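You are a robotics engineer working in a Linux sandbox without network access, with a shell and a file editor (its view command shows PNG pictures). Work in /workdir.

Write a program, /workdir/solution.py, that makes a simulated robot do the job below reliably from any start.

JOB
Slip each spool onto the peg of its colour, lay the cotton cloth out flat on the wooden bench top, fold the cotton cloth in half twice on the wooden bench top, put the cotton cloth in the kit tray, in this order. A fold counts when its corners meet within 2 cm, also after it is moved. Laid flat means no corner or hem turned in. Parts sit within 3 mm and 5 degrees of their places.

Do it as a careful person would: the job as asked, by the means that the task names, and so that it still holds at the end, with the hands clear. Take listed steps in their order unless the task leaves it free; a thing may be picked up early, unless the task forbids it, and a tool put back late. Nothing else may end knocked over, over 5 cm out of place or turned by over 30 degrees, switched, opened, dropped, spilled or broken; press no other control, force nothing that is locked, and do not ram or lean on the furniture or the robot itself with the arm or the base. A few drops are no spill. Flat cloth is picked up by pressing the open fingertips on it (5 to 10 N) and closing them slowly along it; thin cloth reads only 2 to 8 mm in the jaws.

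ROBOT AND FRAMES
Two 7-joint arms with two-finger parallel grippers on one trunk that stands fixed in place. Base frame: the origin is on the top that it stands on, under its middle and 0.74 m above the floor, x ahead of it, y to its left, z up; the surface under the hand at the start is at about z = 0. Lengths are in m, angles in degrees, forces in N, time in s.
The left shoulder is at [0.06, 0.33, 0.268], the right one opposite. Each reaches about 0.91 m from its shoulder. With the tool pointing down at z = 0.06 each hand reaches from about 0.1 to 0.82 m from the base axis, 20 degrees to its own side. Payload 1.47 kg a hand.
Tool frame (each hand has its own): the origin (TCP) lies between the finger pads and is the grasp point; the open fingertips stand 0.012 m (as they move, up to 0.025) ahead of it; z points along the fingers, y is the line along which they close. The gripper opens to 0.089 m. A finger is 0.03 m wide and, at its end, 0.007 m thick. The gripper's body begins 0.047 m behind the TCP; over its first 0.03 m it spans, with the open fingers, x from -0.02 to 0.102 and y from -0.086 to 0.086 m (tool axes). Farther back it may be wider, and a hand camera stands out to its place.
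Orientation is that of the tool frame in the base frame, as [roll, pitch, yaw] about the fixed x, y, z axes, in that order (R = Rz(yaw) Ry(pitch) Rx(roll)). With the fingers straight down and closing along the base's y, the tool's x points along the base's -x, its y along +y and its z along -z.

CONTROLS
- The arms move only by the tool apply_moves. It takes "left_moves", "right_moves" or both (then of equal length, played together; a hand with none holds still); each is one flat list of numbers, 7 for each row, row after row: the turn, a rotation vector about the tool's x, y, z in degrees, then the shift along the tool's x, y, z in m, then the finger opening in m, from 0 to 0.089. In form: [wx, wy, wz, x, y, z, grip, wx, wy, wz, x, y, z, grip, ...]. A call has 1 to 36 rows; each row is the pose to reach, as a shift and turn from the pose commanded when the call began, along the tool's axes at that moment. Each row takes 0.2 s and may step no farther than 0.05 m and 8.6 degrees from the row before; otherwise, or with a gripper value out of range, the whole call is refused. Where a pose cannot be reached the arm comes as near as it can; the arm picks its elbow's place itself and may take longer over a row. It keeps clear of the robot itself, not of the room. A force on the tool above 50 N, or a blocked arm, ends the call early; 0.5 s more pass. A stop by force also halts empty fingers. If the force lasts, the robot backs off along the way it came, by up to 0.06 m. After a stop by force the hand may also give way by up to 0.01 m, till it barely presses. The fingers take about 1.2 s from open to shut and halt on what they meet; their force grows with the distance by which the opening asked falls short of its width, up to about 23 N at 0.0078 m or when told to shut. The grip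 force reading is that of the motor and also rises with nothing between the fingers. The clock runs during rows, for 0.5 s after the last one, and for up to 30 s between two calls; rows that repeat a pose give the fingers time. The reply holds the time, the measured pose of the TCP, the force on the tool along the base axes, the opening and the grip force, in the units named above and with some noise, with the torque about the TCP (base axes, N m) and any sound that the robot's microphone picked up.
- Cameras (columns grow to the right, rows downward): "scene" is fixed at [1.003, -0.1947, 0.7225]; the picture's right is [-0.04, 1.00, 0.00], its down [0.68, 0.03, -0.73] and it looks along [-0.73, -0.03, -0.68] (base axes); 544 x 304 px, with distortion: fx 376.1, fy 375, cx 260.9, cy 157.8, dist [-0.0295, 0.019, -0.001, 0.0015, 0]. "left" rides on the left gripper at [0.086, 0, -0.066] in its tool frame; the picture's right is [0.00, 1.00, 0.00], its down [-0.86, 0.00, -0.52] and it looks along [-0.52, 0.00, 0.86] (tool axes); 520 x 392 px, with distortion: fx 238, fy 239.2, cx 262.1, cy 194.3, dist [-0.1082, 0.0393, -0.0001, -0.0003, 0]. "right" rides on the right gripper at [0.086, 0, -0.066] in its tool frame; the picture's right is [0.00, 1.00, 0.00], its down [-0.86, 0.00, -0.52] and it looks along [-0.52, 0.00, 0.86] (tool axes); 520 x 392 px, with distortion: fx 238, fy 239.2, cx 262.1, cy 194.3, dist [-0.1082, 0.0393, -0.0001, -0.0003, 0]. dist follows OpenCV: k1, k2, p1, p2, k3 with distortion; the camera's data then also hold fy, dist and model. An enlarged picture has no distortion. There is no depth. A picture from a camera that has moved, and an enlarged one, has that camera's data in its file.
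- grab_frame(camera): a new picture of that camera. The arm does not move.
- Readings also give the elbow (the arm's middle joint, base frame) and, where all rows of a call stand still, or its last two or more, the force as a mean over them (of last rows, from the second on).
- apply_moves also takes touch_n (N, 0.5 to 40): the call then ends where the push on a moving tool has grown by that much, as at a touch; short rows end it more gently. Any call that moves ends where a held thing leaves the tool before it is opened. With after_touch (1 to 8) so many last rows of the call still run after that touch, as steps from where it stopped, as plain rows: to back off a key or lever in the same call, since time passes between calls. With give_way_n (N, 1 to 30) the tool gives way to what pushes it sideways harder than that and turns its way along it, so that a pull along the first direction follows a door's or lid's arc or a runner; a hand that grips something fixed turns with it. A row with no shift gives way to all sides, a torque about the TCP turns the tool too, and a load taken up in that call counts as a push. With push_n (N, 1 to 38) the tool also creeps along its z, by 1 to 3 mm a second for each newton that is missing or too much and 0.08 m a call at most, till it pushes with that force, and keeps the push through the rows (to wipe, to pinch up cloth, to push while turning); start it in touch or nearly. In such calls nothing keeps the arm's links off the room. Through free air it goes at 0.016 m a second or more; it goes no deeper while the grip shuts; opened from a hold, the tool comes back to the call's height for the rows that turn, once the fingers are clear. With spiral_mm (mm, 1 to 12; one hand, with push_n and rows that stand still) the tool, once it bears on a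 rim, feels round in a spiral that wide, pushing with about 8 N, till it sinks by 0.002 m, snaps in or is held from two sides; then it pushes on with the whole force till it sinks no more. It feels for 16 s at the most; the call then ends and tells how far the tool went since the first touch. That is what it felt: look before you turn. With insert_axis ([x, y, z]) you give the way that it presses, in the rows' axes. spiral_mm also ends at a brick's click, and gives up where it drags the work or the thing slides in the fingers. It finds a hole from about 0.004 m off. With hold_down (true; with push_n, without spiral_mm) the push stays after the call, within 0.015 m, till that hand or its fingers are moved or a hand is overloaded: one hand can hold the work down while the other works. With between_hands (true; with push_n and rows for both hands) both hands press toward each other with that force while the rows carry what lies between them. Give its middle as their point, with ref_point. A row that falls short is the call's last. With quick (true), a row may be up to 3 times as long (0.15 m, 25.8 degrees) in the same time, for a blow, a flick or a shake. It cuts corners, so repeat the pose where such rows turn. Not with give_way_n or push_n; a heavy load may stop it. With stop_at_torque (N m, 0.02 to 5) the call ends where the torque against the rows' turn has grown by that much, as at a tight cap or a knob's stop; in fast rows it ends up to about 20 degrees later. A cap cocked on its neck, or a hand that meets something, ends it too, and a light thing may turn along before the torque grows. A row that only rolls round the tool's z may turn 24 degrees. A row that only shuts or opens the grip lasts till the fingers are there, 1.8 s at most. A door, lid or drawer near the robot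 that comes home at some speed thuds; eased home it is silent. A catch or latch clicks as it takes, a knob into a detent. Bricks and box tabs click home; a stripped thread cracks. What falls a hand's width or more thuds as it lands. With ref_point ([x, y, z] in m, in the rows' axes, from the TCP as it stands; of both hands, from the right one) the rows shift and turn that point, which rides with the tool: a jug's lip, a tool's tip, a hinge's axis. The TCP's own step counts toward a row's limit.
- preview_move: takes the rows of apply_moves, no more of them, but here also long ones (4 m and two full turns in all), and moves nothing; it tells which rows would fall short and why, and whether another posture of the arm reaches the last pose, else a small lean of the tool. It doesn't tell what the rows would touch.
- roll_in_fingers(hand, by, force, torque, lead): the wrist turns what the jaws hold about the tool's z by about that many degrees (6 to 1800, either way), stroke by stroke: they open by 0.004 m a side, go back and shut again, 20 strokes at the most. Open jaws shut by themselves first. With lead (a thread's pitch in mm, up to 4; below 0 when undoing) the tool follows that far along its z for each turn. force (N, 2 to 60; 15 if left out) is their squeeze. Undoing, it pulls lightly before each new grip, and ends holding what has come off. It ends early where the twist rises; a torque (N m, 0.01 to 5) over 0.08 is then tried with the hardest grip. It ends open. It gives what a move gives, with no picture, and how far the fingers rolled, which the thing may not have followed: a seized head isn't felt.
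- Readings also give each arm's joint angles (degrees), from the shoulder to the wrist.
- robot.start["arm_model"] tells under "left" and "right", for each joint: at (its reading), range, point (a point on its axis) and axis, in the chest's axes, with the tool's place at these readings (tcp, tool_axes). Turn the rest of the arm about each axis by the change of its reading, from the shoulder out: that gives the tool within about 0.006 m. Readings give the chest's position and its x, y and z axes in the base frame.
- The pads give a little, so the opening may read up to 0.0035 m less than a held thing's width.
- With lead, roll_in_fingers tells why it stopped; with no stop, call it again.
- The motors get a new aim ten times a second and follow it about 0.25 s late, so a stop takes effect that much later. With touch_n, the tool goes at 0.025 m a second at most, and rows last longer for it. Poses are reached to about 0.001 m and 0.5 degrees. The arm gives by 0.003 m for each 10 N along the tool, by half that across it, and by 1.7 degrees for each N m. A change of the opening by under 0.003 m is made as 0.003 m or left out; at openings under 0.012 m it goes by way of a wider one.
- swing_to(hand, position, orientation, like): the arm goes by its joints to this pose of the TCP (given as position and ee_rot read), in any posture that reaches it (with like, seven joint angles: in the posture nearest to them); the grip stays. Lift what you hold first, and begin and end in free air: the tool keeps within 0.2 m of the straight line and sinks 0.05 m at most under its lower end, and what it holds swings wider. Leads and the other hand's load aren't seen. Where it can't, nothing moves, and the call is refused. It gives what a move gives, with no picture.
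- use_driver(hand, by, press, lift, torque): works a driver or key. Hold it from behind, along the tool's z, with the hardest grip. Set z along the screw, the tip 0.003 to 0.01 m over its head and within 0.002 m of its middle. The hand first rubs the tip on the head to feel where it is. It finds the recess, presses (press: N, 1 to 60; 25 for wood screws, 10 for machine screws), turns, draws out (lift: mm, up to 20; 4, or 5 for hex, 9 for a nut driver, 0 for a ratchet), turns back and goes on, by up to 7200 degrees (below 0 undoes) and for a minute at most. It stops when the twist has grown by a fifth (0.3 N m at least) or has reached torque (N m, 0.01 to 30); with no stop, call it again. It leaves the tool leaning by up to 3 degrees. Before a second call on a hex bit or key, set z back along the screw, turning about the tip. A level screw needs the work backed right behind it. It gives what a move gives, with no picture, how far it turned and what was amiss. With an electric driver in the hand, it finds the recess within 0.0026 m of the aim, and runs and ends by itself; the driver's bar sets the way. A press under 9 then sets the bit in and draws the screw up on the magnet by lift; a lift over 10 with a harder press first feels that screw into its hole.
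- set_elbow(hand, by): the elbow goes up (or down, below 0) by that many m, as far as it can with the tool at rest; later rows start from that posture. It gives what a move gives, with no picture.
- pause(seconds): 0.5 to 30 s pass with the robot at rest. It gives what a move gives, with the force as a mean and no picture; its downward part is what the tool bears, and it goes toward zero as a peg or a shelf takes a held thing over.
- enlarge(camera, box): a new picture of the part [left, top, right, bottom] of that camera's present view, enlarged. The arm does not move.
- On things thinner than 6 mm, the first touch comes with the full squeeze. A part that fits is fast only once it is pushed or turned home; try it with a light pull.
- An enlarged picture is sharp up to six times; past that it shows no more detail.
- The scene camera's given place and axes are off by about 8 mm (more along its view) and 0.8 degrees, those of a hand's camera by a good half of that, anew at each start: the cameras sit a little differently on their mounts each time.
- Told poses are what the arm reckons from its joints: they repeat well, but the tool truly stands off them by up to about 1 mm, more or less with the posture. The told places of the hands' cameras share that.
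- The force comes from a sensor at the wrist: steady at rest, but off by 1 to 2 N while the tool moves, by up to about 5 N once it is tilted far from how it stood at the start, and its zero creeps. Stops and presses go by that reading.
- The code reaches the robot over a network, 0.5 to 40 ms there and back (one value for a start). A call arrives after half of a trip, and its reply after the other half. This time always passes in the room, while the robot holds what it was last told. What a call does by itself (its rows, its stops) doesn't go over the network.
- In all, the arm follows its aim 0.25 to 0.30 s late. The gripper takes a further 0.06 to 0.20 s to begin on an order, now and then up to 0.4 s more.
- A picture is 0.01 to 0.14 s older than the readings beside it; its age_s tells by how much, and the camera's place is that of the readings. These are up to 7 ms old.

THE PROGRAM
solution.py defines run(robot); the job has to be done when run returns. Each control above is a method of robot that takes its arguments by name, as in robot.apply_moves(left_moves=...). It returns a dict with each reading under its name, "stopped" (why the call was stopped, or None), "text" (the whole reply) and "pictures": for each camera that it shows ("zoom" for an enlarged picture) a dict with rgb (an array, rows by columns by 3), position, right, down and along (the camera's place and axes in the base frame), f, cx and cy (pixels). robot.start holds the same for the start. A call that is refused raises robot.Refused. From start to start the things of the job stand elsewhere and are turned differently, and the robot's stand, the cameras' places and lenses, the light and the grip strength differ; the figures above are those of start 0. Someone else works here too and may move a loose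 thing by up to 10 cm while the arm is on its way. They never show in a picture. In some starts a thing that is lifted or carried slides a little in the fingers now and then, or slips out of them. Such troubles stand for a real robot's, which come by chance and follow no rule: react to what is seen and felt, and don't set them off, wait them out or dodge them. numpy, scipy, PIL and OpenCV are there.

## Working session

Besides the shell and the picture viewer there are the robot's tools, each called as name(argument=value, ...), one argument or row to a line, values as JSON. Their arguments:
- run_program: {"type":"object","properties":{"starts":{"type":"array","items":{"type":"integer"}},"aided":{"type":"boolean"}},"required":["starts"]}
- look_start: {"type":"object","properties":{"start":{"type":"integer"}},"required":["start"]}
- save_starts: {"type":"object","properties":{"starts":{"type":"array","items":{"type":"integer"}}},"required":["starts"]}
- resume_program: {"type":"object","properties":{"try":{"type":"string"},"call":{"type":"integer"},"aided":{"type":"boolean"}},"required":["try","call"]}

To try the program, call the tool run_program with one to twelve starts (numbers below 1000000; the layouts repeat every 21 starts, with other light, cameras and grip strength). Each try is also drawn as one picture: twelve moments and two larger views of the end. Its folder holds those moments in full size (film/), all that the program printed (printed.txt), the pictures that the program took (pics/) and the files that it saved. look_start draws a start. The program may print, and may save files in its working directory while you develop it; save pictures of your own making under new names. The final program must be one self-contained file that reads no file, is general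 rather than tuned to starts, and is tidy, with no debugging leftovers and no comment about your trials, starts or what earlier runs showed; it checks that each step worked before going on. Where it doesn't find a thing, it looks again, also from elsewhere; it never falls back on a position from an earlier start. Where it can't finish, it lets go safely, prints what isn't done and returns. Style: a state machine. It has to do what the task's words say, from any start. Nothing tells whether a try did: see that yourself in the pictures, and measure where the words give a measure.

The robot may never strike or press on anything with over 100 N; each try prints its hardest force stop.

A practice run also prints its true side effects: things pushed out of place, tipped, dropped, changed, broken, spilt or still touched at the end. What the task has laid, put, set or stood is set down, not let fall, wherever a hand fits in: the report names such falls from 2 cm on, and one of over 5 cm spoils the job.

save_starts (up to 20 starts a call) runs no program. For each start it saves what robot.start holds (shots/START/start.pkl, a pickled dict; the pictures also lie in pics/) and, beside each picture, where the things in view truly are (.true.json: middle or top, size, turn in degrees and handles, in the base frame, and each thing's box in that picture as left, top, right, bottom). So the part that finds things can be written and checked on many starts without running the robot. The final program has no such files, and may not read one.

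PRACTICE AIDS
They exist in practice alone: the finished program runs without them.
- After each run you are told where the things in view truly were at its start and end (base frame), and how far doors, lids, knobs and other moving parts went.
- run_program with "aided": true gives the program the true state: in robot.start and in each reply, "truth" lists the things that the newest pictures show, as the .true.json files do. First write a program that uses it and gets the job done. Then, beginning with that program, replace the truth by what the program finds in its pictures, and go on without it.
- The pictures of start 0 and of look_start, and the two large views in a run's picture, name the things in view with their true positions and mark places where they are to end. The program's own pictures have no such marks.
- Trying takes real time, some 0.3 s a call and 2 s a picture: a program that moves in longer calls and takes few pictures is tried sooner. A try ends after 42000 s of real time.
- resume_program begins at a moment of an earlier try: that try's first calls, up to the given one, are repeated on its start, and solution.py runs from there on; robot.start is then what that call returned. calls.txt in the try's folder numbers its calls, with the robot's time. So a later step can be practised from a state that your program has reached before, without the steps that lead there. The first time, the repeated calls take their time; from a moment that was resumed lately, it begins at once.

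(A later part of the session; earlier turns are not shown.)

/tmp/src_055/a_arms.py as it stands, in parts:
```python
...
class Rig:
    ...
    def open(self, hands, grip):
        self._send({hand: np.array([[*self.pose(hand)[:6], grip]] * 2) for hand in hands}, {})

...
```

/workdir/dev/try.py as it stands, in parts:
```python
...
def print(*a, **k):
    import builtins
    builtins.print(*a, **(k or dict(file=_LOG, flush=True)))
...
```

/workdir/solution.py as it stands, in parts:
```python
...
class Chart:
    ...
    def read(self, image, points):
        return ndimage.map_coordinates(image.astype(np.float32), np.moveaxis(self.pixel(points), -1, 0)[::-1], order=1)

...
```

View /workdir/dev/v.png

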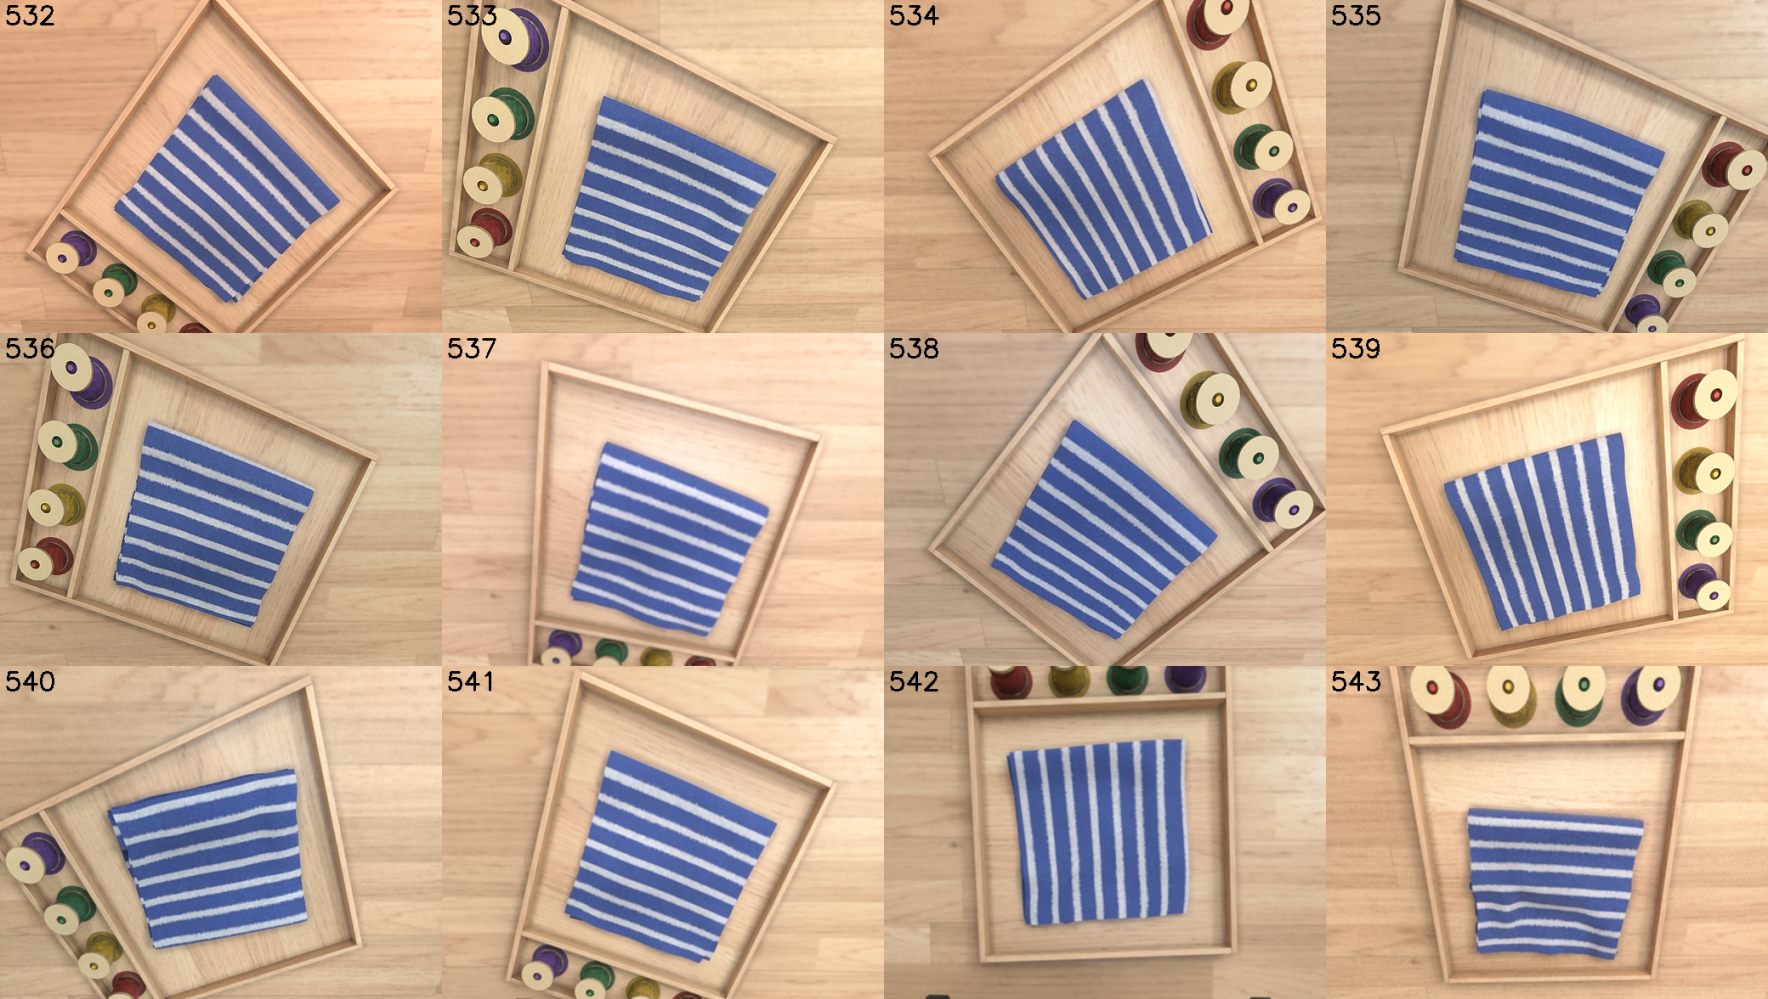

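```bash
cd /workdir && cat /tmp/src_065/*.py | cmp - solution.py && echo identical; python3 -c "import ast;ast.parse(open('solution.py').read());print('parses')"; wc -l solution.py; grep -nE "open\(|truth|pickle|imwrite|imread|\.save\(|np\.load|environ" solution.py | head -20; grep -niE "#.*(start [0-9]|trial|earlier run|debug|todo)" solution.py | head; ls; ls -d */ | head -30
```

```text
identical
parses
2185 solution.py
__pycache__
dev
pics
runs
shots
solution.py
src
src_027
start0
__pycache__/
dev/
pics/
runs/
shots/
src/
src_027/
start0/
```

```bash
cd /workdir && ls runs | tail -15; for d in $(ls -d runs/*065*539* runs/*065*/*539* 2>/dev/null); do echo == $d; ls $d | head; cat $d/printed.txt | cut -c1-200 | head -80; done; for d in $(ls -d runs/*065*542* runs/*065*/*542* 2>/dev/null); do echo == $d; cat $d/printed.txt | cut -c1-200 | head -40; done
```

```text
064_start529
064_start530
064_start531
065_start532
065_start533
065_start534
065_start535
065_start536
065_start537
065_start538
065_start539
065_start540
065_start541
065_start542
065_start543
== runs/065_start539
calls.txt
film
film.png
pics
printed.txt
solution.py
spread: no safe path
spread: the cloth slipped out of the fingers
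spread: the arm fell short
spread: no safe path
spread: no safe path
The job is done.
== runs/065_start542
The job is done.
```

```bash
cd /workdir && for f in $(find runs -path '*065*' -name printed.txt | sort); do echo "$f: $(wc -l < $f) lines; $(grep -ciE 'slip|fell|no safe|not done' $f) flagged"; done
```

```text
runs/065_start532/printed.txt: 1 lines; 0 flagged
runs/065_start533/printed.txt: 1 lines; 0 flagged
runs/065_start534/printed.txt: 1 lines; 0 flagged
runs/065_start535/printed.txt: 1 lines; 0 flagged
runs/065_start536/printed.txt: 1 lines; 0 flagged
runs/065_start537/printed.txt: 1 lines; 0 flagged
runs/065_start538/printed.txt: 1 lines; 0 flagged
runs/065_start539/printed.txt: 6 lines; 5 flagged
runs/065_start540/printed.txt: 1 lines; 0 flagged
runs/065_start541/printed.txt: 1 lines; 0 flagged
runs/065_start542/printed.txt: 1 lines; 0 flagged
runs/065_start543/printed.txt: 1 lines; 0 flagged
```

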